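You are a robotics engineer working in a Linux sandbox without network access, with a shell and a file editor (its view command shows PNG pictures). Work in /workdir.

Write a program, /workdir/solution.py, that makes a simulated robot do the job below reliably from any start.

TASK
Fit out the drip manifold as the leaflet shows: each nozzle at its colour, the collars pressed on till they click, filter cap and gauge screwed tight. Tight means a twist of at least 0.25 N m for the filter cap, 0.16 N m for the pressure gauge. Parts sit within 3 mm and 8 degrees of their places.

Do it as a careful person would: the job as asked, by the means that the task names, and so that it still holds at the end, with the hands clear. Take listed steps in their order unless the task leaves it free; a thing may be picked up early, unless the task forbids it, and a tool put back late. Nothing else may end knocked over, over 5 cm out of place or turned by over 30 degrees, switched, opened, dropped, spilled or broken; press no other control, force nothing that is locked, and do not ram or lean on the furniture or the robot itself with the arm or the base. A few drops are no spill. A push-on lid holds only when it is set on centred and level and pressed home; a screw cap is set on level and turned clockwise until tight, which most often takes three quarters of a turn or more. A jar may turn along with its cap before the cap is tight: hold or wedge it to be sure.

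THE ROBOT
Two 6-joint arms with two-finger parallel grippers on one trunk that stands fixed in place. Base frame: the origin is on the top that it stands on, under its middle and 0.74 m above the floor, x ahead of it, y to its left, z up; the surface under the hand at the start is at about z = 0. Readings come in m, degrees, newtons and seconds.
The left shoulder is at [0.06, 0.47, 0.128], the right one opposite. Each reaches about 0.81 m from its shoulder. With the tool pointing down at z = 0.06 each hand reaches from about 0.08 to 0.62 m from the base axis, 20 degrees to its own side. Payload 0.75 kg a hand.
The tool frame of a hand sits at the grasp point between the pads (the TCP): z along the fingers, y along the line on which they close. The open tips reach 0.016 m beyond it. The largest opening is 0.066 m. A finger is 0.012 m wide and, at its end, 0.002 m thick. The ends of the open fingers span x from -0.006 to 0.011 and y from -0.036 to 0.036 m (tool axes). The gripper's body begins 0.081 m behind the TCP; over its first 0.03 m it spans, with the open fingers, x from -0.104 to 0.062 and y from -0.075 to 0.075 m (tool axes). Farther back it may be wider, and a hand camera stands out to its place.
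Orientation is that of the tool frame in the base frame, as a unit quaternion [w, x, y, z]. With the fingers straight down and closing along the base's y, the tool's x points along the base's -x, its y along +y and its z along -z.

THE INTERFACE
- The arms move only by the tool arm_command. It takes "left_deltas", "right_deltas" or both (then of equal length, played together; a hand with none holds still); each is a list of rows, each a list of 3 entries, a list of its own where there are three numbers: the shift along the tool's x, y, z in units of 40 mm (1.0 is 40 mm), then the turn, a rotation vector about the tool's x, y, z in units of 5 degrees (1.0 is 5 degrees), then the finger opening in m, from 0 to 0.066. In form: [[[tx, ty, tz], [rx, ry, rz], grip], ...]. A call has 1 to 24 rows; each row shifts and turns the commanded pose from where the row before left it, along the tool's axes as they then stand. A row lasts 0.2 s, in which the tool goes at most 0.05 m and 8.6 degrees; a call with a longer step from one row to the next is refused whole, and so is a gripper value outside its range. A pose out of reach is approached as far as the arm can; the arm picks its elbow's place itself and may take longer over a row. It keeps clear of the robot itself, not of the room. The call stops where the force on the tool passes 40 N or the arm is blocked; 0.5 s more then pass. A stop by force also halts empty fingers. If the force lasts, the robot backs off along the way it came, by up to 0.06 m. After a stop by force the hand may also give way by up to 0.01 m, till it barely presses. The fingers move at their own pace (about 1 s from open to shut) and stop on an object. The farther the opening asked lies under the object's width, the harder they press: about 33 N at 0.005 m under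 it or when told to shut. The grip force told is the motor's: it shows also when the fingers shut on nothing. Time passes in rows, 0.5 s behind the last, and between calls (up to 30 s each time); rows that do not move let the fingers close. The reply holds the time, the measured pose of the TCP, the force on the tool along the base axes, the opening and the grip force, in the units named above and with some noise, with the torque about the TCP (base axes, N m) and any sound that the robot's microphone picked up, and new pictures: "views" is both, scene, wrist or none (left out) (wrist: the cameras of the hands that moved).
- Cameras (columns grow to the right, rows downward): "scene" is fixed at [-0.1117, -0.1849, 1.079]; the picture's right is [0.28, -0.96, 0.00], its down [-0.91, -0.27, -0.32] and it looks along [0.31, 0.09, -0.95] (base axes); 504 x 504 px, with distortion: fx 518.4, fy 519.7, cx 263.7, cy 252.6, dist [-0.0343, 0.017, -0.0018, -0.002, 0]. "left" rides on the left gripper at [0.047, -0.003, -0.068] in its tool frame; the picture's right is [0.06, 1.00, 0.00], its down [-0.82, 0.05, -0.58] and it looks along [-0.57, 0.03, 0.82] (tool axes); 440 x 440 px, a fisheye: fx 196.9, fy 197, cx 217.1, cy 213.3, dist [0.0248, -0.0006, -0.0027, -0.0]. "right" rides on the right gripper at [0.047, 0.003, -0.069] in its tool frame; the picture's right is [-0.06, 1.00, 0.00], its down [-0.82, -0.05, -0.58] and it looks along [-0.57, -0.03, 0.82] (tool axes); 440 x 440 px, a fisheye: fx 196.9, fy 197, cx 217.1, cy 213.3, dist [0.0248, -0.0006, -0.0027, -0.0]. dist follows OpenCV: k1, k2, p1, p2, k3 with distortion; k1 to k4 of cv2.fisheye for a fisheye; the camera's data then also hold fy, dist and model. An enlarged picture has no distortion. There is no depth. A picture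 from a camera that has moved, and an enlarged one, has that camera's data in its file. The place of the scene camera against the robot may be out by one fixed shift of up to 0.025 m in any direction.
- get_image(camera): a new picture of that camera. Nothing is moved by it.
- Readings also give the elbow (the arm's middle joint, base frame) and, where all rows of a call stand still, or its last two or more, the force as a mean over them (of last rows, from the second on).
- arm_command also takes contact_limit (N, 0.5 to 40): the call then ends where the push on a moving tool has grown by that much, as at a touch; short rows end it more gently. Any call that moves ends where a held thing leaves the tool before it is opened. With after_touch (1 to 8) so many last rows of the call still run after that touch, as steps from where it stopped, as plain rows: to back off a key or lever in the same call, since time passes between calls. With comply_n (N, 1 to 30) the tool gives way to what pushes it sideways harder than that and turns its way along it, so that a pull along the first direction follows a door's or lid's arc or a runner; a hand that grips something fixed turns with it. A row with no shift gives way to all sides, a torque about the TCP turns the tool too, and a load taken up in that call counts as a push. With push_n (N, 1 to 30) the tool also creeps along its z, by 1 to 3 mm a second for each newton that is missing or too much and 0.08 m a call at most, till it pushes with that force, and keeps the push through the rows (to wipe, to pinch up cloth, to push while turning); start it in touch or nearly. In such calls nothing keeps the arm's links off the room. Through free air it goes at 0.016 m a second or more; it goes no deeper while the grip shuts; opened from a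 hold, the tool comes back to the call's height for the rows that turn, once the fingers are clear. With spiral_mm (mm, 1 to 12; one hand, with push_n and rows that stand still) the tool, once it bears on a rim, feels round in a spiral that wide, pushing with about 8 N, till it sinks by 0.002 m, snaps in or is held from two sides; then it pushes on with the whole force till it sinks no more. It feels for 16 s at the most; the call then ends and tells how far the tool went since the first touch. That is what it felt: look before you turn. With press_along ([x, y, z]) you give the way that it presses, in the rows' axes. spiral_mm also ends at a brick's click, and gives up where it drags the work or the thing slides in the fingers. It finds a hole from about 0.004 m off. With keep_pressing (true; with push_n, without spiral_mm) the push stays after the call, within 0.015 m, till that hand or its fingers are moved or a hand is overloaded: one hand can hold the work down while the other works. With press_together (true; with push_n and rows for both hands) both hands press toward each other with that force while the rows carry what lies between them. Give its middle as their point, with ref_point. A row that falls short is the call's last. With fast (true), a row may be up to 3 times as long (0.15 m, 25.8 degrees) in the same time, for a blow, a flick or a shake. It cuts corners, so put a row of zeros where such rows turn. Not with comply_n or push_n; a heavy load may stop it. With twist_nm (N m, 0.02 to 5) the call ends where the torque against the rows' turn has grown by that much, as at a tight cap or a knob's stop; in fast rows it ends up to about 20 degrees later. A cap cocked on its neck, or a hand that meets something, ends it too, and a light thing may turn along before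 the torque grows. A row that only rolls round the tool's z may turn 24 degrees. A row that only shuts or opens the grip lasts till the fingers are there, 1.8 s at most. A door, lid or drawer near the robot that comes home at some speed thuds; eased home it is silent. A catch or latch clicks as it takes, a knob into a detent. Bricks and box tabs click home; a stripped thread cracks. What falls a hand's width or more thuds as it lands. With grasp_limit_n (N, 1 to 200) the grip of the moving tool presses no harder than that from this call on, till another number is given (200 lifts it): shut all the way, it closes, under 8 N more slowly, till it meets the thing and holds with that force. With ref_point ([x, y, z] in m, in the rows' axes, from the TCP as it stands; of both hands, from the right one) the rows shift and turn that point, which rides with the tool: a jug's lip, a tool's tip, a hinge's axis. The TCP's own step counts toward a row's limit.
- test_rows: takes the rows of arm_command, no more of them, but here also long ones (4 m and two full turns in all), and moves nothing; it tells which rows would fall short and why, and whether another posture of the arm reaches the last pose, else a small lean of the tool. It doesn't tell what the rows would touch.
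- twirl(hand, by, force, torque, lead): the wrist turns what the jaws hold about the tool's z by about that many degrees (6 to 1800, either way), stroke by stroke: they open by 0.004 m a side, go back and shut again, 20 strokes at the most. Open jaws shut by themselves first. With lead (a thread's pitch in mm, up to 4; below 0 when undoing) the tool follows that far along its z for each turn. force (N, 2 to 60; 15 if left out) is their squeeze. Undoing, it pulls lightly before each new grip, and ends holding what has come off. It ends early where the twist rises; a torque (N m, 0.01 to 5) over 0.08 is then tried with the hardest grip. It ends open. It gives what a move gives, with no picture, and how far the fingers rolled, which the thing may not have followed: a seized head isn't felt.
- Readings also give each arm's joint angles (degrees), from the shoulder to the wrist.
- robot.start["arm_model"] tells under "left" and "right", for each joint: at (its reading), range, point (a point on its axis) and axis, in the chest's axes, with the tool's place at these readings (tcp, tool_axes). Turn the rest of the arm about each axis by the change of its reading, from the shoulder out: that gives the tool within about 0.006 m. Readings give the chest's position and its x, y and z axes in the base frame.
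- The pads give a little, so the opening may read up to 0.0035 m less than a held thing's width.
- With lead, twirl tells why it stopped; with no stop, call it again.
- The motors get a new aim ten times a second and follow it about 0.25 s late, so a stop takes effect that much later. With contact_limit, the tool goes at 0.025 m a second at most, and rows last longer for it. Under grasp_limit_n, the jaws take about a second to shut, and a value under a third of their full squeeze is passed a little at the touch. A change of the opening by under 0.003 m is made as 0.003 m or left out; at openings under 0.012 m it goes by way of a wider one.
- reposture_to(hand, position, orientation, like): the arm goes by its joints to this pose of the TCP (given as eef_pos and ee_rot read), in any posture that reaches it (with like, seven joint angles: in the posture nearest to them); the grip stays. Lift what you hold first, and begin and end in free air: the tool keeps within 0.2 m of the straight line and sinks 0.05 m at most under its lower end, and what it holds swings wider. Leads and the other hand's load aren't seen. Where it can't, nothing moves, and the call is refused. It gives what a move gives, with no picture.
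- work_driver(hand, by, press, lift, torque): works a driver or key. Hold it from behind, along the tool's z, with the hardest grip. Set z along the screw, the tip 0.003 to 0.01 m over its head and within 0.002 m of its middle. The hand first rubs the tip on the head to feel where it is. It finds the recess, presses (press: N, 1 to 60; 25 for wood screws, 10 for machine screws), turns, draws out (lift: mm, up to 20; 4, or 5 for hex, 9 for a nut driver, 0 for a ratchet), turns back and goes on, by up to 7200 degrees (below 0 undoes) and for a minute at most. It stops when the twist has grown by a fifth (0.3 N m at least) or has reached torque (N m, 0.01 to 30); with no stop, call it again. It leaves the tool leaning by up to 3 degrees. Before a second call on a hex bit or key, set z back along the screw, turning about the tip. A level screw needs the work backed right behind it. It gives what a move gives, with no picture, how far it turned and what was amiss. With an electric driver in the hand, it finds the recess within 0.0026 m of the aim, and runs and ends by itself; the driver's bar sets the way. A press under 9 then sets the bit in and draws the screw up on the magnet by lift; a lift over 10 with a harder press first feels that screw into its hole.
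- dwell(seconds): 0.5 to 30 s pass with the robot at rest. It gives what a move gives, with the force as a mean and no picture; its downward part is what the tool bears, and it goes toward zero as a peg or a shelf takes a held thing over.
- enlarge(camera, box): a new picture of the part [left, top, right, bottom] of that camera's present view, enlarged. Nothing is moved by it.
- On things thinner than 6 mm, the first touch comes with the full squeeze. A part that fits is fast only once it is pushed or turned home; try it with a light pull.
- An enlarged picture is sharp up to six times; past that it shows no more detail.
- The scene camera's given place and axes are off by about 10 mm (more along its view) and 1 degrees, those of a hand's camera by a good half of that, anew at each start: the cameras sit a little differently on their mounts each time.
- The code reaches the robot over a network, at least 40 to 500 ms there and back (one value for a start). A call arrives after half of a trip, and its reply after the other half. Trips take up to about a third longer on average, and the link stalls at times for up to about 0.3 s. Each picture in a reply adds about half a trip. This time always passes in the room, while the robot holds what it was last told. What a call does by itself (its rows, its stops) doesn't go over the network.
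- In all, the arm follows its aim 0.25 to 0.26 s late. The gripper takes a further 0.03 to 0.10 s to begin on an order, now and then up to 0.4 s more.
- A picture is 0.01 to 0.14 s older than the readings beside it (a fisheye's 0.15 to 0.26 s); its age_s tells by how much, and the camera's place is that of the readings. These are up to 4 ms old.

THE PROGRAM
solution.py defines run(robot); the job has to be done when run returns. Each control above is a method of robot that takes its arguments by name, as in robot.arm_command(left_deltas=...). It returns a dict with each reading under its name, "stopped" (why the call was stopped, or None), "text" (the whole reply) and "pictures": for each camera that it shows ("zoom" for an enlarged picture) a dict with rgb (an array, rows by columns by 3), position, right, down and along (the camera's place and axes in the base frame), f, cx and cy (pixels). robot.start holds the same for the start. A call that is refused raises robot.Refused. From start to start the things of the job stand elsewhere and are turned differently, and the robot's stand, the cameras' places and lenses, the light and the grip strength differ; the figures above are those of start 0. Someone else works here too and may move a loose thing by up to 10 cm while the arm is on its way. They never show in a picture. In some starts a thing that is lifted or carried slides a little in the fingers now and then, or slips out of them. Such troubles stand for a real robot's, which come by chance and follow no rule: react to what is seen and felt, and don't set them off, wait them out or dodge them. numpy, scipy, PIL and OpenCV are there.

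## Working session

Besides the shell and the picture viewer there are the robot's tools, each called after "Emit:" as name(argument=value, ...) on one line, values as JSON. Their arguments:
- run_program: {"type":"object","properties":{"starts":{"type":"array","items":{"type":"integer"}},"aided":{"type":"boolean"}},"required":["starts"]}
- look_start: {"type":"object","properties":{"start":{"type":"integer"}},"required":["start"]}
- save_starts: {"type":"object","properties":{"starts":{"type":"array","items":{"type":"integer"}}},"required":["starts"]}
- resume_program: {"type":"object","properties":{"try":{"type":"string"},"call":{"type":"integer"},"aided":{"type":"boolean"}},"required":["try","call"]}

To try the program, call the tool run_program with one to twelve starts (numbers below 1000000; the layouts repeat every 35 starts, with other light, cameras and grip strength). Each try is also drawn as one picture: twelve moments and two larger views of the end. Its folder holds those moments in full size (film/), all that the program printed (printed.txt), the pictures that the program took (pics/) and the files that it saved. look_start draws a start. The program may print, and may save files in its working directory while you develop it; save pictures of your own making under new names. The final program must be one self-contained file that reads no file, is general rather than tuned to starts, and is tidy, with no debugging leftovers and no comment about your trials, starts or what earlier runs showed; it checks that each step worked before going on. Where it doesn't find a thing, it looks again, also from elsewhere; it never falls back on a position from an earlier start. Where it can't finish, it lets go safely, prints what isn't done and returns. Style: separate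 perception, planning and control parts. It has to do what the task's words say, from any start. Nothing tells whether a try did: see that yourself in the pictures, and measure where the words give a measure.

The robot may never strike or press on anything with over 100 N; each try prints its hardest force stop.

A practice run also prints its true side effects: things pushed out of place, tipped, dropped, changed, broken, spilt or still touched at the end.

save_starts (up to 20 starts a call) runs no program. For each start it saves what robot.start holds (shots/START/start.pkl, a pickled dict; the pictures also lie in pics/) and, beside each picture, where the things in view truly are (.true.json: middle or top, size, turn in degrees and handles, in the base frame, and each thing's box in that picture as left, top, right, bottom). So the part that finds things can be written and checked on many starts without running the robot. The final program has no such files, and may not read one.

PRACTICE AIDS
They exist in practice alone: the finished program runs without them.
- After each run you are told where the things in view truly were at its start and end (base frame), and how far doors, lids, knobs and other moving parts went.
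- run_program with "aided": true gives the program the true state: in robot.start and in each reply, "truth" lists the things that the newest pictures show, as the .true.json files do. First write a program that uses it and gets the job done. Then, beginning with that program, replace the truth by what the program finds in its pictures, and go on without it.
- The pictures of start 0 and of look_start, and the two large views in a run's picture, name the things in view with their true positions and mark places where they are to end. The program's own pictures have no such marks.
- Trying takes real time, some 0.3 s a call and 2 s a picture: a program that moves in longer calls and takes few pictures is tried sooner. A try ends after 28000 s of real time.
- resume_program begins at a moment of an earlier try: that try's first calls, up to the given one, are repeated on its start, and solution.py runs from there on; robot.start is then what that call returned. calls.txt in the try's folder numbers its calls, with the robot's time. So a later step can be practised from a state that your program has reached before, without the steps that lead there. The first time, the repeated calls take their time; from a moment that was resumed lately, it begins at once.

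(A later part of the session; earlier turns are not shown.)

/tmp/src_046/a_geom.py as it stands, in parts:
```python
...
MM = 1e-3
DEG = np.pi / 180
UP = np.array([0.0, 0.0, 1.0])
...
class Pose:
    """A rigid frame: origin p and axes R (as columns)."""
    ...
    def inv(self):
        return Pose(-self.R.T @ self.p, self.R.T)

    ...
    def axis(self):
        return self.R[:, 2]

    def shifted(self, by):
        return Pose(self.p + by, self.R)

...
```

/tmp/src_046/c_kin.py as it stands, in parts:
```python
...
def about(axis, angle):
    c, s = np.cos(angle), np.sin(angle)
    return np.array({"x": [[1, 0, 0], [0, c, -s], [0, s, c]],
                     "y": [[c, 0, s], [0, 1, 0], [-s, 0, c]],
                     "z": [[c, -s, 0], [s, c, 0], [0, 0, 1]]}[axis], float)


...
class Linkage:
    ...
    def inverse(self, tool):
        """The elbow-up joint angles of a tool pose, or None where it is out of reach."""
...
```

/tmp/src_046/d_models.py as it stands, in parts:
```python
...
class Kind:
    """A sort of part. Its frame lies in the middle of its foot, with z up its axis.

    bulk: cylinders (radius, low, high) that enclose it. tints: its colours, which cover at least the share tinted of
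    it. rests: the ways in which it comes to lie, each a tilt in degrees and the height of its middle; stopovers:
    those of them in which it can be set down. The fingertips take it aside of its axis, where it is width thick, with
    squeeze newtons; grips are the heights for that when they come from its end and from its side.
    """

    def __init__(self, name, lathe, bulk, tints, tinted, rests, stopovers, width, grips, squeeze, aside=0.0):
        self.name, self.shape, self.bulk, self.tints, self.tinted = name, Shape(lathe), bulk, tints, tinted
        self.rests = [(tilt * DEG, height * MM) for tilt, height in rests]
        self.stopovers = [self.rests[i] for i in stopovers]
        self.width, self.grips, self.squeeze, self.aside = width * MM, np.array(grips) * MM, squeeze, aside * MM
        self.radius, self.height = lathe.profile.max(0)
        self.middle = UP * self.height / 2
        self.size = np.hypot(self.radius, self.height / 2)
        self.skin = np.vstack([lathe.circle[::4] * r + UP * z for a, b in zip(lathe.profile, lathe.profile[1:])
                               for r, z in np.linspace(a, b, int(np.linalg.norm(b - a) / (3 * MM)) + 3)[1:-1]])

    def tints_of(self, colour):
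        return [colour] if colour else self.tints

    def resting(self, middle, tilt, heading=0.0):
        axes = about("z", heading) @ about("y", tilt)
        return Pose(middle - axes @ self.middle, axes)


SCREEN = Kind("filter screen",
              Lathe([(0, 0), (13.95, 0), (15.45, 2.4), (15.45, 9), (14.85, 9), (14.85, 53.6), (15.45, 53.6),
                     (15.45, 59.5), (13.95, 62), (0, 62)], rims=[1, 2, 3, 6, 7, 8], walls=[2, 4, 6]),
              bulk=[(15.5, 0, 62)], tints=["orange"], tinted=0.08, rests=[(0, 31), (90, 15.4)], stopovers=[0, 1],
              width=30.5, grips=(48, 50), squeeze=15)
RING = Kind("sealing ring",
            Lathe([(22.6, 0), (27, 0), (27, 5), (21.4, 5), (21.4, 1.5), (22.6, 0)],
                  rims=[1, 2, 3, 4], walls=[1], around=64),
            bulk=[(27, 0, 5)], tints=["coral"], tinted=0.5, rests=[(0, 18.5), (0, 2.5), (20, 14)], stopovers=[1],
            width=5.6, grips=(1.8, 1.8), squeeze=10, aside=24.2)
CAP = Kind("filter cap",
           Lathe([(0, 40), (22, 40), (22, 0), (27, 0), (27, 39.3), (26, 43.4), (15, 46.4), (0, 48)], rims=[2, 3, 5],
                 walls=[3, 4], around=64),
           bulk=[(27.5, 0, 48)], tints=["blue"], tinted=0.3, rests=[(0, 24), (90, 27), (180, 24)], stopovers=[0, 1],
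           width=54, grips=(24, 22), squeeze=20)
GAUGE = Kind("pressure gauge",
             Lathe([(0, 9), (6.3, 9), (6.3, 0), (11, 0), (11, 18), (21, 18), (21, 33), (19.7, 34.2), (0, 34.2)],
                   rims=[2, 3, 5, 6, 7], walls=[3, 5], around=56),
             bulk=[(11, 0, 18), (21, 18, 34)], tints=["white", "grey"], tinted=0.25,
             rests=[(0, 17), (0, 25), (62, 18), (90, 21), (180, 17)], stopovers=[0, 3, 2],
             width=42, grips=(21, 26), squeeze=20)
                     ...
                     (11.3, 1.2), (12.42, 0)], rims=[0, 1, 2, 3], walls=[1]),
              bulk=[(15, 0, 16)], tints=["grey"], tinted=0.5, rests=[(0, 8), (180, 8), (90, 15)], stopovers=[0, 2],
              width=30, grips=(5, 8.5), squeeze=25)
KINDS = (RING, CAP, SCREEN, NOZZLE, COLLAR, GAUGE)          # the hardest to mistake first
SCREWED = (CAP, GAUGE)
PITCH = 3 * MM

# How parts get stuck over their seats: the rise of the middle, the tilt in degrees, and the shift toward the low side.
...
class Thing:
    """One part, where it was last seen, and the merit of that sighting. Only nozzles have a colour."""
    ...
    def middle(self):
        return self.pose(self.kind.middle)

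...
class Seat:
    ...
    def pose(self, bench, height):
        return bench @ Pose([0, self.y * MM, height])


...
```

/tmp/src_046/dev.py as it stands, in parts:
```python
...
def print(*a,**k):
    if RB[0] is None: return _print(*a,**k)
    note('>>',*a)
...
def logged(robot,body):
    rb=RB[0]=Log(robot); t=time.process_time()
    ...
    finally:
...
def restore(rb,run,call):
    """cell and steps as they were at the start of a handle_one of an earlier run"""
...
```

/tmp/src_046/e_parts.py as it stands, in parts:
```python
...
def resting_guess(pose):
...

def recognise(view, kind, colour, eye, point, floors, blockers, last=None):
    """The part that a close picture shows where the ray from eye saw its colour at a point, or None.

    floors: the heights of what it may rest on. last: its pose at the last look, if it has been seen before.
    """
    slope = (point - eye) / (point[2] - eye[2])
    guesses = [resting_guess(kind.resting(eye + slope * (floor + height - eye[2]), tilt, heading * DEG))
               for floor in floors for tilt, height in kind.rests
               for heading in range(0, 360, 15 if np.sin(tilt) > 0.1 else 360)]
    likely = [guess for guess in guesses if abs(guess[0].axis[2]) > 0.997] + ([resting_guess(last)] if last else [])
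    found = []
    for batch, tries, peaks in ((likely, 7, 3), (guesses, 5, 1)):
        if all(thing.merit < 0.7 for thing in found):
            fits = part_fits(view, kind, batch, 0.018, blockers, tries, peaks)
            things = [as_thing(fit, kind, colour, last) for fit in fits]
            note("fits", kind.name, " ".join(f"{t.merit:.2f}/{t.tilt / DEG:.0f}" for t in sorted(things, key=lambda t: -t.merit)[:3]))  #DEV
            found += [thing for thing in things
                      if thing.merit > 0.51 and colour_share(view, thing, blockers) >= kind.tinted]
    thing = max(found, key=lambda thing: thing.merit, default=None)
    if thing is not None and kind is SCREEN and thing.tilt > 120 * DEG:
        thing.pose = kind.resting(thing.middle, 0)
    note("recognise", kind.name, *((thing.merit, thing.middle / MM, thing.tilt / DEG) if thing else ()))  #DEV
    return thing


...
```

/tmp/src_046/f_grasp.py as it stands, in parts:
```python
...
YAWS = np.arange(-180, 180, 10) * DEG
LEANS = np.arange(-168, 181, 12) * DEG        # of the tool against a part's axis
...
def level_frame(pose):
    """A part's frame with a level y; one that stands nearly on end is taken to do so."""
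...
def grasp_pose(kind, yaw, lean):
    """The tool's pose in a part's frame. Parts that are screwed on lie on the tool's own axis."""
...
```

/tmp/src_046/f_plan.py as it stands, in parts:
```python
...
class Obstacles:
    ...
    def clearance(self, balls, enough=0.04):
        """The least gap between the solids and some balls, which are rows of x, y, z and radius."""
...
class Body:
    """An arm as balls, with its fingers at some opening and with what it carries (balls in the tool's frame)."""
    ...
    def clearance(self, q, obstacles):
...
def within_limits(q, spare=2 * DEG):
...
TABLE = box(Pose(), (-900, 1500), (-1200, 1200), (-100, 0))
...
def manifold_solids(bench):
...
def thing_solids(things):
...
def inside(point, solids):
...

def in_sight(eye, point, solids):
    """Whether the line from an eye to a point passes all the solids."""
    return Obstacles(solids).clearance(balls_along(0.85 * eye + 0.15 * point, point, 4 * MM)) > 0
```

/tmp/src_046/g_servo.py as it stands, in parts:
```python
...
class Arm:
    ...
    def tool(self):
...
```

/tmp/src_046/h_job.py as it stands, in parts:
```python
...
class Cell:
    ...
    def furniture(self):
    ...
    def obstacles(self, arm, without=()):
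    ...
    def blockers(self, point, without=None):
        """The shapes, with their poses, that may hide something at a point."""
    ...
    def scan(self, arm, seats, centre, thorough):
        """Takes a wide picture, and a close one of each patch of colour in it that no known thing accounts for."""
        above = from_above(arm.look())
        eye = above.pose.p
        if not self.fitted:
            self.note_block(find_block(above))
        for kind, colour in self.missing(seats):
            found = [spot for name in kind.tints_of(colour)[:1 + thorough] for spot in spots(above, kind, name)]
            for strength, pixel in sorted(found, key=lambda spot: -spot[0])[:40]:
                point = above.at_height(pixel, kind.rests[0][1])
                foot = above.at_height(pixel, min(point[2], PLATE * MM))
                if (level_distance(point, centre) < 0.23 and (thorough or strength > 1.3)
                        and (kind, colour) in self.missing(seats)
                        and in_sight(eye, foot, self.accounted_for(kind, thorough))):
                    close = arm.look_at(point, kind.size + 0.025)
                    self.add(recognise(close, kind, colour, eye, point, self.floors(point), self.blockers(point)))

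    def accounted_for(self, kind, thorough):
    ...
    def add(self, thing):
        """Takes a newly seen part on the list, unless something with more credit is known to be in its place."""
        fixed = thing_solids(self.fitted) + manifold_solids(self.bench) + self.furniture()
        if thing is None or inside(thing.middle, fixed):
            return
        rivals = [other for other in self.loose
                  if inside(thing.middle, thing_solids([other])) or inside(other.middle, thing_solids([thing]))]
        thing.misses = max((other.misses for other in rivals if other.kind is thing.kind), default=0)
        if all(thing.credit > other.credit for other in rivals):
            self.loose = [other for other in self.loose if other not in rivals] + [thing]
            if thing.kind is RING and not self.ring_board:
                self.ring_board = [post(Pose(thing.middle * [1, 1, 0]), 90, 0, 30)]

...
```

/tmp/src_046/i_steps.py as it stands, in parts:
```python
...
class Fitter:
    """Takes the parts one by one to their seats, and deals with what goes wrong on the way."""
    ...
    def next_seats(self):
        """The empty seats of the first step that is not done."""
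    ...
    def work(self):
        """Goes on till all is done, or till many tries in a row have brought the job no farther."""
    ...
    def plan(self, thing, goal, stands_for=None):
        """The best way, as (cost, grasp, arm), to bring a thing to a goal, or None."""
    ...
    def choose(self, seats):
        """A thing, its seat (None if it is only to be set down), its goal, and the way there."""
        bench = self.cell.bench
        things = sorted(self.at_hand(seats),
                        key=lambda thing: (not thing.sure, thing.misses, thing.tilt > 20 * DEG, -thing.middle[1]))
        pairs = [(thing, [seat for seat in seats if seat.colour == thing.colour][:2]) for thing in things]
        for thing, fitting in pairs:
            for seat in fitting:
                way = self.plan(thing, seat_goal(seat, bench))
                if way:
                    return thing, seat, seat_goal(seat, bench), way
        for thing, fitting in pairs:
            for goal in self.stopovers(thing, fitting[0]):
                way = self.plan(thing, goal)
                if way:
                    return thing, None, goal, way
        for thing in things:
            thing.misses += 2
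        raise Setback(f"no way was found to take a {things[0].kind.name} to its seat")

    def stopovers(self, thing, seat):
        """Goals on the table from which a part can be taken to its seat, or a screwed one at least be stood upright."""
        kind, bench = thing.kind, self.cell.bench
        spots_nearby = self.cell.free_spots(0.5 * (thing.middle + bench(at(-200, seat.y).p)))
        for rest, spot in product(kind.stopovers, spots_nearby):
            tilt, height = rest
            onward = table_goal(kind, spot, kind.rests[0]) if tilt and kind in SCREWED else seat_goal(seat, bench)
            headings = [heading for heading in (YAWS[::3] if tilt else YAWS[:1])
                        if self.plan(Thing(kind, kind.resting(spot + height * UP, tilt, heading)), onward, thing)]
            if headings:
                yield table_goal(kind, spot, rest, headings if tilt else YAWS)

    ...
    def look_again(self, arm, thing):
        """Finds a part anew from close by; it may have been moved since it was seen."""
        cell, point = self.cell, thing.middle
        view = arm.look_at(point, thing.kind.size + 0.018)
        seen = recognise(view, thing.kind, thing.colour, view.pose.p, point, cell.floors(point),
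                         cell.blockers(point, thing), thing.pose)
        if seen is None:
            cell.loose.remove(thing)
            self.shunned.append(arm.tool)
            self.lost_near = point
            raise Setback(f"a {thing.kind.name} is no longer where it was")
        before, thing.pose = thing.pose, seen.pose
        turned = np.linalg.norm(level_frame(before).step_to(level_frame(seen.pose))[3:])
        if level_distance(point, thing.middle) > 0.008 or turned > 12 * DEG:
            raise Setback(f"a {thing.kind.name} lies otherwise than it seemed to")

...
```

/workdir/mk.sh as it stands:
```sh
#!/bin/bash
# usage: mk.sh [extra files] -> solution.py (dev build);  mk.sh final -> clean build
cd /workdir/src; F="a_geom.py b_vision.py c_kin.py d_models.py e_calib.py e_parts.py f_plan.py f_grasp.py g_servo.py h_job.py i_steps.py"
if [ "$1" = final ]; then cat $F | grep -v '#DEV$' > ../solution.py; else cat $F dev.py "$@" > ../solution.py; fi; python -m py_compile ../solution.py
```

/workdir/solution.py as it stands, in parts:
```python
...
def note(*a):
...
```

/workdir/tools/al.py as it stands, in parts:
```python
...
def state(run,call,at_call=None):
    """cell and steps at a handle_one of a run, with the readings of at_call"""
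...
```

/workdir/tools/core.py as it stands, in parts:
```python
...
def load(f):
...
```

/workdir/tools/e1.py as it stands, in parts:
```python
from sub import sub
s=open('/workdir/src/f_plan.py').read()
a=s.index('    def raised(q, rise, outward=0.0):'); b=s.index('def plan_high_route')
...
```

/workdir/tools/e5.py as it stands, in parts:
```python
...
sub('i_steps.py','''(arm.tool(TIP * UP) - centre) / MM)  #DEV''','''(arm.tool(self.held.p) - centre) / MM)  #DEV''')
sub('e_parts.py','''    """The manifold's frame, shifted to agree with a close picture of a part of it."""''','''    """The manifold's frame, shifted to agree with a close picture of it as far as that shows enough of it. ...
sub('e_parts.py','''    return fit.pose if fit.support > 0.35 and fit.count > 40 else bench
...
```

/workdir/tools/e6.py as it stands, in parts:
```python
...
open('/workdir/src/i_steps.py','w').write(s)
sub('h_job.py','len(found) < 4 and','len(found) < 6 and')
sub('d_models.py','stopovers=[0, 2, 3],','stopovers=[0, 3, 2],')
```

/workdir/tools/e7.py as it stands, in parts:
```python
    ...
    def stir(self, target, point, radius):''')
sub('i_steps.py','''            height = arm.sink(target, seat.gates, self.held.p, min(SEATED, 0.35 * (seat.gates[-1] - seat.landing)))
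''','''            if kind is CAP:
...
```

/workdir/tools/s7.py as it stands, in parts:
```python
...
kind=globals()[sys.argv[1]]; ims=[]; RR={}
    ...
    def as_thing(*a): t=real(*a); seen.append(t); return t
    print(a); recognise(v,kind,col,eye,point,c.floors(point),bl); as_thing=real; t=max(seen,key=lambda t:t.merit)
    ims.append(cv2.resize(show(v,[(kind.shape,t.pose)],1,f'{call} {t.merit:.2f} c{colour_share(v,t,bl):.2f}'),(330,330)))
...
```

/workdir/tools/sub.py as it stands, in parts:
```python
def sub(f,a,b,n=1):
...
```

```bash
cd /workdir/tools; python - <<'E'
from sub import sub
sub('d_models.py','''    it. rests: the ways in which it comes to lie, each a tilt in degrees and the height of its middle; stopovers:
    those of them in which it can be set down. The fingertips take it aside of its axis, where it is width thick, with
    squeeze newtons; grips are the heights for that when they come from its end and from its side.
''','''    it. rests: the ways in which it comes to lie, each a tilt in degrees and the height of its middle; stopovers:
    those of them in which it can be set down; leanings: the ways in between, when it has fallen against something.
    The fingertips take it aside of its axis, where it is width thick, with squeeze newtons; grips are the heights for
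    that when they come from its end and from its side.
''')
sub('d_models.py','''        self.size = np.hypot(self.radius, self.height / 2)
''','''        self.size = np.hypot(self.radius, self.height / 2)
        self.leanings = [(tilt, max((lathe.profile - self.middle[1:]) @ [np.sin(tilt), -np.cos(tilt)]))
                         for tilt in np.arange(30, 180, 30) * DEG
                         if all(abs(tilt - other) > 15 * DEG for other, _ in self.rests)]
''')
sub('d_models.py','''SCREWED = (CAP, GAUGE)
''','''SCREWED = (CAP, GAUGE)
REVERSIBLE = (SCREEN, RING)
''')
sub('e_parts.py','''def recognise(view, kind, colour, eye, point, floors, blockers, last=None):
    """The part that a close picture shows where the ray from eye saw its colour at a point, or None.

    floors: the heights of what it may rest on. last: its pose at the last look, if it has been seen before.
    """
    slope = (point - eye) / (point[2] - eye[2])
    guesses = [resting_guess(kind.resting(eye + slope * (floor + height - eye[2]), tilt, heading * DEG))
               for floor in floors for tilt, height in kind.rests
               for heading in range(0, 360, 15 if np.sin(tilt) > 0.1 else 360)]
    likely = [guess for guess in guesses if abs(guess[0].axis[2]) > 0.997] + ([resting_guess(last)] if last else [])
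    found = []
    for batch, tries, peaks in ((likely, 7, 3), (guesses, 5, 1)):
        if all(thing.merit < 0.7 for thing in found):
''','''def recognise(view, kind, colour, eye, point, floors, blockers, thorough, last=None):
    """The part that a close picture shows where the ray from eye saw its colour at a point, or None.

    floors: the heights of what it may rest on. A thorough look also allows for its leaning against something.
    last: its pose at the last look, if it has been seen before.
    """
    def guesses(rests, step):
        return [resting_guess(kind.resting(eye + slope * (floor + height - eye[2]), tilt, heading * DEG))
                for floor in floors for tilt, height in rests
                for heading in range(0, 360, step if np.sin(tilt) > 0.1 else 360)]

    slope, found = (point - eye) / (point[2] - eye[2]), []
    resting = guesses(kind.rests, 15)
    likely = [guess for guess in resting if abs(guess[0].axis[2]) > 0.997] + ([resting_guess(last)] if last else [])
    for batch, tries, peaks in ((likely, 7, 3), (resting, 5, 1), (guesses(kind.leanings * thorough, 20), 5, 1)):
        if batch and all(thing.merit < 0.7 for thing in found):
''')
sub('e_parts.py','''    if thing is not None and kind is SCREEN and thing.tilt > 120 * DEG:
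        thing.pose = kind.resting(thing.middle, 0)
''','''    if thing is not None and kind in REVERSIBLE and thing.tilt > 100 * DEG:
        thing.pose = thing.pose @ Pose(kind.height * UP, about("y", np.pi))
''')
sub('h_job.py','''                    self.add(recognise(close, kind, colour, eye, point, self.floors(point), self.blockers(point)))
''','''                    self.add(recognise(close, kind, colour, eye, point, self.floors(point), self.blockers(point),
                                       thorough))
''')
sub('i_steps.py','cell.blockers(point, thing), thing.pose)','cell.blockers(point, thing), True, thing.pose)')
sub('h_job.py','''        fixed = thing_solids(self.fitted) + manifold_solids(self.bench) + self.furniture()
        if thing is None or inside(thing.middle, fixed):
            return
''','''        fixed = thing_solids(self.fitted) + manifold_solids(self.bench)
        if thing is None or inside(thing.middle, fixed + self.furniture()) or sunk_in(thing, fixed):
            return
''')
sub('f_plan.py','''def in_sight(eye''','''def sunk_in(thing, solids):
    """Whether a thing reaches deeper into some solids than their rough shapes can explain."""
    return Obstacles(solids).clearance(np.pad(thing.pose(thing.kind.skin), ((0, 0), (0, 1)))) < -7 * MM


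def in_sight(eye''')
E
sed -i 's/recognise(v,kind,col,eye,point,c.floors(point),bl)/recognise(v,kind,col,eye,point,c.floors(point),bl,True)/' s7.py
time python s7.py GAUGE 046_start112:299 046_start112:303 046_start112:332 046_start112:338 046_start112:353 046_start112:368 046_start112:423 046_start112:442
```

```text
046_start112:299
fits pressure gauge 0.31/180 0.30/180 0.20/0
fits pressure gauge 0.06/59 0.05/60 0.04/54
fits pressure gauge 0.19/29 0.14/23 0.10/25
recognise pressure gauge
046_start112:303
fits pressure gauge 0.36/0 0.35/0 0.35/0
fits pressure gauge 0.36/0 0.35/0 0.35/0
fits pressure gauge 0.85/146 0.84/146 0.18/30
recognise pressure gauge 0.85 [373.41 147.15  24.19] 146.28
046_start112:332
fits pressure gauge 0.28/0 0.27/0 0.26/0
fits pressure gauge 0.28/0 0.26/0 0.25/0
fits pressure gauge 0.86/146 0.86/146 0.37/28
recognise pressure gauge 0.86 [373.02 146.62  24.76] 146.07Traceback (most recent call last):
  File "/workdir/tools/s7.py", line 6, in <module>
    i=next(i for i,p in enumerate(R.pics) if p['call']==int(call)); v=R.view(i); mid=np.array(v.rgb.shape[1::-1])/2; point=v.at_height(mid,kind.rests[0][1]); eye=v.pose.p
StopIteration

real	0m16.353s
user	0m16.195s
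sys	0m0.168s
```

View /workdir/v/a.png

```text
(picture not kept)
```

```bash
cd /workdir; python - <<'E'
import pickle
E=pickle.load(open('runs/046_start112/extra.pkl','rb')); print(list(E['states']))
E
sed -n 283,292p runs/046_start112/calls.txt | cut -c1-150
cat > src/x_t.py <<'E'
def body(rb):
    c,steps=restore(rb,'046_start112',288); F=Fitter(c,steps[:4]); F.lost_near=c.active.tool.p
    F.work()
def run(robot): logged(robot,body)
E
```

```text
[59, 186, 207, 274, 289, 482, 671, 815, 959, 1110, 1284, 1426, 1576, 1644, 1816]
283 639.6 s arm_command
284 642.0 s arm_command
285 644.8 s arm_command
286 647.5 s dwell
287 648.6 s arm_command
288 649.6 s arm_command
289 652.4 s arm_command
290 654.8 s arm_command
291 654.9 s get_image
292 655.2 s enlarge
```

```bash
cd /workdir; sed -i 's/,288)/,289)/' src/x_t.py; ./mk.sh x_t.py
```

```text
(no output)
```

Emit:
resume_program(try="046_start112", call=289, aided=true)

```text
start 112: the program ran to its end; ended at 1200 s after 163 calls; force stops 0; side effects: none; picture: runs/047_start112/film.png
truly, at the start (base frame, m): green nozzle middle [0.215, -0.344, 0.026], turned -46.0 degrees; red nozzle middle [0.27, -0.268, 0.015], turned 39.0 degrees; red nozzle middle [0.341, -0.28, 0.026], turned 94.0 degrees; yellow nozzle middle [0.399, -0.364, 0.026], turned -30.0 degrees; green nozzle middle [0.345, -0.355, 0.029], turned -90.0 degrees; yellow nozzle middle [0.438, -0.417, 0.026], turned 17.0 degrees; filter screen middle [0.329, 0.376, 0.031], turned -64.0 degrees; sealing ring middle [0.435, 0.238, 0.019], turned -95.0 degrees; lock collar middle [0.413, -0.058, 0.008], turned -132.0 degrees; lock collar middle [0.452, -0.17, 0.008], turned 75.0 degrees; lock collar middle [0.446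, -0.227, 0.008], turned 102.0 degrees; lock collar middle [0.405, -0.283, 0.008], turned -97.0 degrees; lock collar middle [0.473, -0.284, 0.008], turned -114.0 degrees; lock collar middle [0.56, -0.343, 0.008], turned -39.0 degrees; filter cap middle [0.253, 0.389, 0.024], turned 91.0 degrees; pressure gauge middle [0.427, 0.157, 0.025], turned -95.0 degrees
truly, at the end (base frame, m): green nozzle middle [0.215, -0.344, 0.026], turned -46.0 degrees; red nozzle middle [0.27, -0.268, 0.015], turned 39.0 degrees; red nozzle middle [0.341, -0.28, 0.026], turned 94.0 degrees; yellow nozzle middle [0.399, -0.364, 0.026], turned -30.0 degrees; green nozzle middle [0.345, -0.355, 0.029], turned -90.0 degrees; yellow nozzle middle [0.438, -0.417, 0.026], turned 17.0 degrees; lock collar middle [0.413, -0.058, 0.008], turned -132.0 degrees; lock collar middle [0.452, -0.17, 0.008], turned 75.0 degrees; lock collar middle [0.446, -0.227, 0.008], turned 102.0 degrees; lock collar middle [0.405, -0.283, 0.008], turned -97.0 degrees; lock collar middle [0.473, -0.284, 0.008], turned -114.0 degrees; lock collar middle [0.56, -0.343, 0.008], turned -39.0 degrees; filter cap middle [0.31, 0.165, 0.104], turned 11.0 degrees; pressure gauge middle [0.382, 0.14, 0.025], turned -81.0 degrees; nozzle block middle [0.32, -0.355, 0.008], turned -90.0 degrees; parts board middle [0.434, 0.202, 0.009], turned -93.0 degrees
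[13] Trying again: no way was found to take a pressure gauge to its seat
^^^^^^^^^^^^^^^
  File "solution.py", line 2455, in survey_note
    note('survey',len(cell.loose),'missing',[(k.name,c) for k,c in cell.missing([s for s in sum(steps,[]) if s.thing is None])],''.join(s.colour[0] for s in steps[4]),'block',cell.block is not None,'leaflet',cell.leaflet is not None)
                                                                                                                                                             ~~~~~^^^
IndexError: list index out of range
```

```bash
cd /workdir; sed -i "s/''.join(s.colour\[0\] for s in steps\[4\])/''.join(s.colour[0] for s in sum(steps,[]) if s.colour)/" src/dev.py; grep -v "fits " runs/047_start112/trace.txt | head -14 | cut -c1-160
cd tools; cat > u3.py <<'E'
exec(open('al.py').read())
R,c,steps=state('047_start112',int(sys.argv[1]))
t=next(t for t in c.loose if t.kind is GAUGE); print(t.middle/MM,t.tilt/DEG,t.pose.axis, c.bench.inv(t.middle)/MM)
arm=c.arms[0]; obs=c.obstacles(arm,[t]); frame=level_frame(t.pose); frame=frame.shifted(max(0,-frame(GAUGE.skin)[:,2].min())*UP)
body=Body(arm.linkage,0.05)
for lean in LEANS:
    for yaw in YAWS:
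        pose=grasp_pose(GAUGE,yaw,lean); tool=frame@pose
        if abs(tool.R[2,1])>0.2 or tool.axis[2]>-0.3: continue
        q=arm.linkage.inverse(tool)
        if within_limits(q,4*DEG): print(round(lean/DEG),round(yaw/DEG),tool.axis.round(2),round(body.clearance(q,obs)/MM,1), [round(body.clearance(q,Obstacles(s))/MM,1) for s in ([TABLE],manifold_solids(c.bench),c.furniture(),thing_solids(c.fitted))])
E
python - <<'E'
import pickle
print(list(pickle.load(open('/workdir/runs/047_start112/extra.pkl','rb'))['states']))
E
```

```text
[4] recognise pressure gauge
[5] recognise pressure gauge
[6] recognise pressure gauge
[7] recognise pressure gauge
[8] recognise pressure gauge
[9] recognise pressure gauge
[10] recognise pressure gauge
[11] recognise pressure gauge
[12] recognise pressure gauge
[13] recognise pressure gauge 0.84 [373.57 147.02  24.52] 146.38
[13] >> Trying again: no way was found to take a pressure gauge to its seat
[29] recognise pressure gauge
[36] recognise pressure gauge
[37] recognise pressure gauge
[1, 14]
```

```bash
cd /workdir/tools; python u3.py 14; cat r4.py | head -30
```

```text
[373.57 147.02  24.52] 146.3768305784604 [-0.55 -0.01 -0.83] [ 72.51 229.5   24.52]
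-168 -180 [-0.37 -0.   -0.93] 11.0 [np.float64(17.9), np.float64(11.1), np.float64(11.0), np.float64(17.9)]
-168 -170 [-0.37 -0.04 -0.93] 9.5 [np.float64(15.4), np.float64(9.5), np.float64(10.4), np.float64(15.1)]
-168 -160 [-0.38 -0.08 -0.92] 9.7 [np.float64(13.0), np.float64(9.7), np.float64(11.7), np.float64(16.1)]
-168 -20 [-0.7  -0.08 -0.71] 5.6 [np.float64(11.1), np.float64(11.5), np.float64(5.6), 40.0]
-168 -10 [-0.71 -0.05 -0.7 ] 3.7 [np.float64(13.4), np.float64(11.6), np.float64(3.7), 40.0]
-168 0 [-0.71 -0.01 -0.7 ] 3.1 [np.float64(16.0), np.float64(13.1), np.float64(3.1), 40.0]
-168 10 [-0.71  0.03 -0.7 ] 3.7 [np.float64(13.4), np.float64(11.7), np.float64(3.7), 40.0]
-168 20 [-0.71  0.06 -0.71] 5.6 [np.float64(11.1), np.float64(11.6), np.float64(5.6), 40.0]
-168 160 [-0.38  0.07 -0.92] 9.7 [np.float64(13.0), np.float64(9.7), np.float64(11.7), np.float64(32.5)]
-168 170 [-0.37  0.03 -0.93] 9.5 [np.float64(15.4), np.float64(9.5), np.float64(10.4), np.float64(24.1)]
-156 -180 [-0.17 -0.   -0.99] -0.9 [np.float64(16.7), np.float64(9.4), np.float64(38.4), np.float64(-0.9)]
-156 -170 [-0.17 -0.07 -0.98] -6.1 [np.float64(14.1), np.float64(6.8), np.float64(37.4), np.float64(-6.1)]
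-156 -160 [-0.19 -0.14 -0.97] -4.6 [np.float64(11.8), np.float64(6.4), np.float64(37.4), np.float64(-4.6)]
-156 -20 [-0.82 -0.15 -0.55] -32.2 [np.float64(9.1), np.float64(8.4), np.float64(-32.2), 40.0]
-156 160 [-0.19  0.14 -0.97] 6.4 [np.float64(11.8), np.float64(6.4), np.float64(37.4), np.float64(18.0)]
-156 170 [-0.17  0.07 -0.98] 6.7 [np.float64(14.1), np.float64(6.7), np.float64(37.4), np.float64(9.0)]
-144 -180 [ 0.04  0.   -1.  ] -14.7 [np.float64(15.3), np.float64(-2.4), 40.0, np.float64(-14.7)]
-144 -170 [ 0.04 -0.1  -0.99] -24.7 [np.float64(12.7), np.float64(-6.2), 40.0, np.float64(-24.7)]
-144 -160 [ 0.01 -0.2  -0.98] -22.8 [np.float64(10.1), np.float64(-8.4), 40.0, np.float64(-22.8)]
-144 160 [ 0.01  0.2  -0.98] -4.6 [np.float64(10.1), np.float64(3.8), 40.0, np.float64(-4.6)]
-144 170 [ 0.03  0.1  -0.99] -0.2 [np.float64(12.7), np.float64(5.6), 40.0, np.float64(-0.2)]
-132 -180 [ 0.25  0.   -0.97] -20.1 [np.float64(12.7), np.float64(-13.0), 40.0, np.float64(-20.1)]
-132 -170 [ 0.24 -0.13 -0.96] -30.1 [np.float64(10.1), np.float64(-20.5), 40.0, np.float64(-30.1)]
-132 -160 [ 0.21 -0.25 -0.94] -28.4 [np.float64(7.6), np.float64(-23.0), 40.0, np.float64(-28.4)]
-132 160 [ 0.21  0.26 -0.94] -23.6 [np.float64(7.6), np.float64(-2.9), 40.0, np.float64(-23.6)]
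-132 170 [ 0.24  0.13 -0.96] -19.0 [np.float64(10.1), np.float64(-2.1), 40.0, np.float64(-19.0)]
-120 -180 [ 0.44  0.01 -0.9 ] -39.8 [np.float64(10.7), np.float64(-15.6), 40.0, np.float64(-39.8)]
-120 -170 [ 0.44 -0.14 -0.89] -41.0 [np.float64(8.2), np.float64(-27.7), 40.0, np.float64(-41.0)]
-120 -160 [ 0.4  -0.29 -0.87] -43.7 [np.float64(5.7), np.float64(-26.2), 40.0, np.float64(-43.7)]
-120 160 [ 0.4   0.3  -0.87] -34.7 [np.float64(5.7), np.float64(-15.9), 40.0, np.float64(-34.7)]
-120 170 [ 0.43  0.16 -0.89] -37.8 [np.float64(8.2), np.float64(-17.3), 40.0, np.float64(-37.8)]
-108 -180 [ 0.62  0.01 -0.78] -45.4 [np.float64(9.6), np.float64(-19.6), 40.0, np.float64(-45.4)]
-108 -170 [ 0.61 -0.16 -0.78] -55.4 [np.float64(7.1), np.float64(-26.5), 40.0, np.float64(-55.4)]
-108 160 [ 0.57  0.33 -0.75] -32.7 [np.float64(4.7), np.float64(-22.6), 40.0, np.float64(-32.7)]
-108 170 [ 0.61  0.17 -0.78] -35.0 [np.float64(7.1), np.float64(-23.1), 40.0, np.float64(-35.0)]
-96 -180 [ 0.77  0.01 -0.64] -35.4 [np.float64(9.3), np.float64(-29.7), 40.0, np.float64(-35.4)]
-96 -170 [ 0.76 -0.16 -0.63] -46.1 [np.float64(6.8), np.float64(-36.1), 40.0, np.float64(-46.1)]
-96 -160 [ 0.72 -0.33 -0.6 ] -44.5 [np.float64(4.4), np.float64(-37.1), 40.0, np.float64(-44.5)]
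-96 160 [ 0.72  0.35 -0.6 ] -32.4 [np.float64(4.4), np.float64(-27.8), 40.0, np.float64(-32.4)]
-96 170 [ 0.76  0.18 -0.63] -38.1 [np.float64(6.8), np.float64(-29.5), 40.0, np.float64(-38.1)]
-84 -180 [ 0.89  0.01 -0.46] -29.9 [np.float64(-3.6), np.float64(-29.9), 40.0, np.float64(-22.7)]
-84 -170 [ 0.88 -0.16 -0.46] -30.8 [np.float64(-4.3), np.float64(-30.5), 40.0, np.float64(-30.8)]
-84 160 [ 0.83  0.35 -0.43] -31.5 [np.float64(-6.3), np.float64(-31.5), 40.0, np.float64(-19.2)]
-84 170 [ 0.87  0.18 -0.46] -34.5 [np.float64(-4.3), np.float64(-34.5), 40.0, np.float64(-30.9)]
84 -20 [ 0.83  0.35 -0.43] -38.6 [np.float64(-38.6), np.float64(-30.2), 40.0, np.float64(-17.1)]
84 -10 [ 0.87  0.18 -0.46] -37.1 [np.float64(-35.2), np.float64(-37.1), 40.0, np.float64(-27.3)]
84 0 [ 0.89  0.01 -0.46] -33.4 [np.float64(-33.4), np.float64(-29.8), 40.0, np.float64(-19.6)]
84 10 [ 0.88 -0.16 -0.46] -35.2 [np.float64(-35.2), np.float64(-32.8), 40.0, np.float64(-27.3)]
84 20 [ 0.84 -0.33 -0.43] -38.6 [np.float64(-38.6), np.float64(-28.7), 40.0, np.float64(-27.2)]
96 -20 [ 0.72  0.35 -0.6 ] -29.0 [np.float64(-9.3), np.float64(-26.6), 40.0, np.float64(-29.0)]
96 -10 [ 0.76  0.18 -0.63] -34.4 [np.float64(-5.5), np.float64(-34.4), 40.0, np.float64(-33.2)]
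96 0 [ 0.77  0.01 -0.64] -31.8 [np.float64(-3.6), np.float64(-29.9), 40.0, np.float64(-31.8)]
96 10 [ 0.76 -0.16 -0.63] -42.0 [np.float64(-5.5), np.float64(-35.4), 40.0, np.float64(-42.0)]
96 20 [ 0.72 -0.33 -0.6 ] -41.2 [np.float64(-9.3), np.float64(-34.7), 40.0, np.float64(-41.2)]
108 -20 [ 0.57  0.33 -0.75] -36.7 [np.float64(5.3), np.float64(-23.1), 40.0, np.float64(-36.7)]
108 -10 [ 0.61  0.17 -0.78] -39.3 [np.float64(7.7), np.float64(-25.6), 40.0, np.float64(-39.3)]
108 0 [ 0.62  0.01 -0.78] -43.5 [np.float64(10.2), np.float64(-23.6), 40.0, np.float64(-43.5)]
108 10 [ 0.61 -0.16 -0.78] -59.4 [np.float64(7.7), np.float64(-25.1), 40.0, np.float64(-59.4)]
120 -20 [ 0.4   0.3  -0.87] -37.7 [np.float64(6.2), np.float64(-19.3), 40.0, np.float64(-37.7)]
120 -10 [ 0.43  0.16 -0.89] -41.6 [np.float64(8.6), np.float64(-23.0), 40.0, np.float64(-41.6)]
120 0 [ 0.44  0.01 -0.9 ] -43.0 [np.float64(11.2), np.float64(-13.8), 40.0, np.float64(-43.0)]
120 10 [ 0.44 -0.14 -0.89] -43.9 [np.float64(8.6), np.float64(-11.2), 40.0, np.float64(-43.9)]
120 20 [ 0.4  -0.29 -0.87] -46.6 [np.float64(6.2), np.float64(-12.9), 40.0, np.float64(-46.6)]
132 -20 [ 0.21  0.26 -0.94] -25.4 [np.float64(7.9), np.float64(-8.2), 40.0, np.float64(-25.4)]
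132 -10 [ 0.24  0.13 -0.96] -25.0 [np.float64(10.3), np.float64(-8.5), 40.0, np.float64(-25.0)]
132 0 [ 0.25  0.   -0.97] -25.2 [np.float64(12.9), np.float64(-1.7), 40.0, np.float64(-25.2)]
132 10 [ 0.24 -0.13 -0.96] -29.9 [np.float64(10.3), np.float64(2.2), 40.0, np.float64(-29.9)]
132 20 [ 0.21 -0.25 -0.94] -29.2 [np.float64(7.9), np.float64(2.2), 40.0, np.float64(-29.2)]
144 -20 [ 0.01  0.2  -0.98] -10.2 [np.float64(10.2), np.float64(4.4), 40.0, np.float64(-10.2)]
144 -10 [ 0.03  0.1  -0.99] -7.8 [np.float64(12.7), np.float64(6.6), 40.0, np.float64(-7.8)]
144 0 [ 0.04  0.   -1.  ] -21.1 [np.float64(15.3), np.float64(9.0), 40.0, np.float64(-21.1)]
144 10 [ 0.04 -0.1  -0.99] -24.3 [np.float64(12.7), np.float64(6.6), 40.0, np.float64(-24.3)]
144 20 [ 0.01 -0.2  -0.98] -25.3 [np.float64(10.2), np.float64(4.4), 40.0, np.float64(-25.3)]
156 -20 [-0.19  0.14 -0.97] 6.7 [np.float64(11.7), np.float64(6.7), 40.0, np.float64(11.5)]
156 -10 [-0.17  0.07 -0.98] -0.8 [np.float64(14.0), np.float64(7.5), 40.0, np.float64(-0.8)]
156 0 [-0.17 -0.   -0.99] -3.3 [np.float64(16.5), np.float64(10.4), 40.0, np.float64(-3.3)]
156 10 [-0.17 -0.07 -0.98] -5.3 [np.float64(14.0), np.float64(7.5), 40.0, np.float64(-5.3)]
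156 20 [-0.19 -0.14 -0.97] -9.2 [np.float64(11.7), np.float64(6.7), 40.0, np.float64(-9.2)]
156 160 [-0.82 -0.15 -0.55] -42.0 [np.float64(-14.7), np.float64(8.2), np.float64(-42.0), 40.0]
168 -180 [-0.71 -0.01 -0.7 ] -39.5 [np.float64(15.0), np.float64(12.9), np.float64(-39.5), 40.0]
168 -170 [-0.71  0.03 -0.7 ] -39.3 [np.float64(14.1), np.float64(11.8), np.float64(-39.3), 40.0]
168 -160 [-0.71  0.06 -0.71] -35.7 [np.float64(11.8), np.float64(11.2), np.float64(-35.7), 40.0]
168 -20 [-0.38  0.07 -0.92] 9.7 [np.float64(12.7), np.float64(9.7), 40.0, np.float64(24.5)]
168 -10 [-0.37  0.03 -0.93] 9.9 [np.float64(15.0), np.float64(9.9), 40.0, np.float64(15.0)]
168 0 [-0.37 -0.   -0.93] 10.7 [np.float64(17.5), np.float64(11.8), 40.0, np.float64(10.7)]
168 10 [-0.37 -0.04 -0.93] 8.7 [np.float64(15.0), np.float64(9.9), 40.0, np.float64(8.7)]
168 20 [-0.38 -0.08 -0.92] 8.6 [np.float64(12.7), np.float64(9.8), 40.0, np.float64(8.6)]
168 160 [-0.7  -0.08 -0.71] -35.6 [np.float64(11.8), np.float64(11.2), np.float64(-35.6), 40.0]
168 170 [-0.71 -0.05 -0.7 ] -39.3 [np.float64(14.1), np.float64(11.7), np.float64(-39.3), 40.0]
180 -180 [-0.55 -0.01 -0.83] -14.6 [np.float64(19.2), np.float64(14.0), np.float64(-14.6), np.float64(39.1)]
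180 -170 [-0.55 -0.01 -0.83] -14.8 [np.float64(16.6), np.float64(12.9), np.float64(-14.8), np.float64(37.5)]
180 -160 [-0.55 -0.01 -0.83] -12.5 [np.float64(14.3), np.float64(13.2), np.float64(-12.5), np.float64(38.1)]
180 -20 [-0.55 -0.01 -0.83] 13.0 [np.float64(13.7), np.float64(13.0), np.float64(39.8), np.float64(38.8)]
180 -10 [-0.55 -0.01 -0.83] 13.0 [np.float64(16.1), np.float64(13.0), np.float64(37.6), np.float64(34.6)]
180 0 [-0.55 -0.01 -0.83] 14.4 [np.float64(18.6), np.float64(14.4), np.float64(36.9), np.float64(30.8)]
180 10 [-0.55 -0.01 -0.83] 13.1 [np.float64(16.1), np.float64(13.1), np.float64(37.6), np.float64(29.9)]
180 20 [-0.55 -0.01 -0.83] 13.0 [np.float64(13.7), np.float64(13.0), np.float64(39.7), np.float64(29.8)]
180 160 [-0.55 -0.01 -0.83] -12.3 [np.float64(14.3), np.float64(13.2), np.float64(-12.3), 40.0]
180 170 [-0.55 -0.01 -0.83] -14.8 [np.float64(16.6), np.float64(12.9), np.float64(-14.8), 40.0]
# r4.py seed n : planner coverage for moved / dropped parts
exec(open('al.py').read())
R=Run('021_start7'); c=R.cell; KN={k.name:k for k in KINDS}; rng=np.random.default_rng(int(sys.argv[1]))
for a in c.arms: a.offsets=a.offsets*0; a.linkage.shoulder=a.nominal.shoulder
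def layout(s):
    T={}
    for f in glob.glob(f'../shots/{s}/pics/*.true.json'):
        j=json.load(open(f))
        for t in (j if isinstance(j,list) else j.get('things',j)): T[(t['name'],tuple(t['centre']))]=t
    c.bench=Pose([.26,-.142,0] if s in(11,16) else [.312,-.091,0]); c.leaflet=c.bench@at(187,125 if s==14 else 70); c.block=c.bench@Pose([.004,-.264,0],about('z',np.pi/2)) if s in(7,14,19) else None
    c.loose=[]; c.fitted=[]; c.active=None
    for (n,X),t in T.items():
        k=KN.get(n,NOZZLE if n.endswith('nozzle') else None)
        if k: c.loose.append(Thing(k,k.resting(np.array(X),t['tilt']*DEG*(t['tilt']>5),np.pi/2),n.split()[0] if k is NOZZLE else None))
cases=[(k,r) for k in KINDS for r in k.rests if not(k is RING and r[1]>.01) and not (k is GAUGE and r==k.rests[1]) and not (k is NOZZLE and r==k.rests[2])]
if len(sys.argv)>3: cases=[x for x in cases if x[0].name.split()[-1] in sys.argv[3:]]
for kind,rest in [x for x in cases if x[1][0]>.1 or os.environ.get("ALL")]:
  out=[]
  for trial in range(int(sys.argv[2])):
    s=int(rng.choice([0,2,3,4,5,6,7,8,9,10,12,13,14,17,18,19])); layout(s); steps=leaflet_steps('green red red yellow green yellow'.split()); F=Fitter(c,steps)
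    mine=[t for t in c.loose if t.kind is kind]
    if not mine: continue
    th=mine[rng.integers(len(mine))]; c.loose.remove(th)
    for step in steps:
        if step[0].kind is kind: break
        for seat in step:
            o=next((t for t in c.loose if (t.kind,t.colour)==(seat.kind,seat.colour)),None)
            if o: c.loose.remove(o)
            c.fitted.append(Thing(seat.kind,seat.pose(c.bench,seat.home),seat.colour))
    seats=[x for x in step if x.colour==th.colour][:1]
```

```bash
cd /workdir/tools; python - <<'E'
from sub import sub
sub('d_models.py','rests=[(0, 24), (90, 27), (180, 24)], stopovers=[0, 1],\n           width=54,','rests=[(0, 24), (90, 27), (180, 24)],\n           stopovers=[0, 1, 2], width=54,')
sub('d_models.py','stopovers=[0, 3, 2],','stopovers=[0, 3, 2, 4],')
sub('d_models.py','rests=[(0, 8), (180, 8), (90, 15)], stopovers=[0, 2],\n              width=30,','rests=[(0, 8), (180, 8), (90, 15)],\n              stopovers=[0, 2, 1], width=30,')
sub('i_steps.py','''        for thing, fitting in pairs:
            for goal in self.stopovers(thing, fitting[0]):
                way''','''        for leading_on, (thing, fitting) in product((True, False), pairs):
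            for goal in self.stopovers(thing, fitting[0], leading_on):
                way''')
sub('i_steps.py','''    def stopovers(self, thing, seat):
        """Goals on the table from which a part can be taken to its seat, or a screwed one at least be stood upright."""
''','''    def stopovers(self, thing, seat, leading_on):
        """Goals on the bare table.

        From those that lead on, a part can be taken to its seat, or a screwed one at least be stood upright.
        """
''')
sub('i_steps.py','''            headings = [heading for heading in (YAWS[::3] if tilt else YAWS[:1])
                        if self.plan(Thing(kind, kind.resting(spot + height * UP, tilt, heading)), onward, thing)]
''','''            headings = [heading for heading in (YAWS[::3] if tilt else YAWS[:1]) if not leading_on
                        or self.plan(Thing(kind, kind.resting(spot + height * UP, tilt, heading)), onward, thing)]
''')
E
cat > u4.py <<'E'
exec(open('al.py').read())
R,c,steps=state(sys.argv[1],int(sys.argv[2])); F=Fitter(c,steps); t0=time.time()
thing,seat,goal,(cost,grasp,arm)=F.choose(F.next_seats()); print(thing.middle/MM,seat,goal.poses[0].p/MM,goal.tilt/DEG,cost,arm.side,time.time()-t0)
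E
python u4.py 047_start112 14; cd ..; ./mk.sh x_t.py
```

```text
[373.57 147.02  24.52] None [161.45 114.82  34.1 ] 179.99988540334746 1.2666520054747161 left 65.18715739250183
```

Emit:
resume_program(try="046_start112", call=289, aided=true)

```text
start 112: the program ran to its end; ended at 1000 s after 141 calls; force stops 0; side effects: none; picture: runs/048_start112/film.png
truly, at the start (base frame, m): green nozzle middle [0.215, -0.344, 0.026], turned -46.0 degrees; red nozzle middle [0.27, -0.268, 0.015], turned 39.0 degrees; red nozzle middle [0.341, -0.28, 0.026], turned 94.0 degrees; yellow nozzle middle [0.399, -0.364, 0.026], turned -30.0 degrees; green nozzle middle [0.345, -0.355, 0.029], turned -90.0 degrees; yellow nozzle middle [0.438, -0.417, 0.026], turned 17.0 degrees; filter screen middle [0.329, 0.376, 0.031], turned -64.0 degrees; sealing ring middle [0.435, 0.238, 0.019], turned -95.0 degrees; lock collar middle [0.413, -0.058, 0.008], turned -132.0 degrees; lock collar middle [0.452, -0.17, 0.008], turned 75.0 degrees; lock collar middle [0.446, -0.227, 0.008], turned 102.0 degrees; lock collar middle [0.405, -0.283, 0.008], turned -97.0 degrees; lock collar middle [0.473, -0.284, 0.008], turned -114.0 degrees; lock collar middle [0.56, -0.343, 0.008], turned -39.0 degrees; filter cap middle [0.253, 0.389, 0.024], turned 91.0 degrees; pressure gauge middle [0.427, 0.157, 0.025], turned -95.0 degrees
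truly, at the end (base frame, m): green nozzle middle [0.215, -0.344, 0.026], turned -46.0 degrees; red nozzle middle [0.27, -0.268, 0.015], turned 39.0 degrees; red nozzle middle [0.341, -0.28, 0.026], turned 94.0 degrees; yellow nozzle middle [0.399, -0.364, 0.026], turned -30.0 degrees; green nozzle middle [0.345, -0.355, 0.029], turned -90.0 degrees; yellow nozzle middle [0.438, -0.417, 0.026], turned 17.0 degrees; sealing ring middle [0.31, 0.164, 0.078], turned -118.0 degrees; lock collar middle [0.413, -0.058, 0.008], turned -132.0 degrees; lock collar middle [0.452, -0.17, 0.008], turned 75.0 degrees; lock collar middle [0.446, -0.227, 0.008], turned 102.0 degrees; lock collar middle [0.405, -0.283, 0.008], turned -97.0 degrees; lock collar middle [0.473, -0.284, 0.008], turned -114.0 degrees; filter cap middle [0.31, 0.165, 0.104], turned 11.0 degrees; pressure gauge middle [0.31, 0.088, 0.083], turned -141.0 degrees; parts board middle [0.434, 0.202, 0.009], turned -93.0 degrees; nozzle block middle [0.32, -0.355, 0.008], turned -90.0 degrees
```

```bash
cd /workdir; grep "==\|>>" runs/048_start112/trace.txt | cut -c1-140; ./mk.sh final; awk 'length>120' solution.py; grep -c "note(" solution.py; wc -l solution.py; rm -rf /tmp/src_049; cp -r src /tmp/src_049; cp solution.py /tmp/final_049.py; sed -n 1,30p solution.py; df -h /workdir | tail -1
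```

```text
[13] == None left [373.33 147.29  24.53] 146.26 lean 168.00
[33] == None left [161.98 113.21  19.41] 179.23 lean 144.00
[51] == None left [100.44 193.6   20.15] 90.68 lean 48.00
[75] == pressure gauge left [101.98  93.98  16.8 ] 0.45 lean 0.00
[138] >> Tight: pressure gauge, with 0.33 N m at the wrist
[141] >> Fitted: pressure gauge
0
2410 solution.py
"""Fits out the drip manifold: filter screen, sealing ring, filter cap, gauge, nozzles by colour, lock collars.

Perception fits edge models of the things to the pictures of the hand cameras; the manifold also serves to calibrate
both arms. Planning picks the arm, the grasp and a clear way. Control drives the soft joints, presses and screws. The
job, at the end of the file, takes the steps in the leaflet's order and checks each one before it goes on.
"""

import copy
from collections import Counter
from itertools import product

import cv2
import numpy as np
from scipy.optimize import least_squares
from scipy.spatial.transform import Rotation

MM = 1e-3
DEG = np.pi / 180
UP = np.array([0.0, 0.0, 1.0])


# ----------------------------------------------------------------------------
# Geometry
# ----------------------------------------------------------------------------

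def unit(v):
    v = np.asarray(v, float)
    return v / (np.linalg.norm(v, axis=-1, keepdims=True) + 1e-12)


/dev/vda        252G  4.6G   77G   6% /
```

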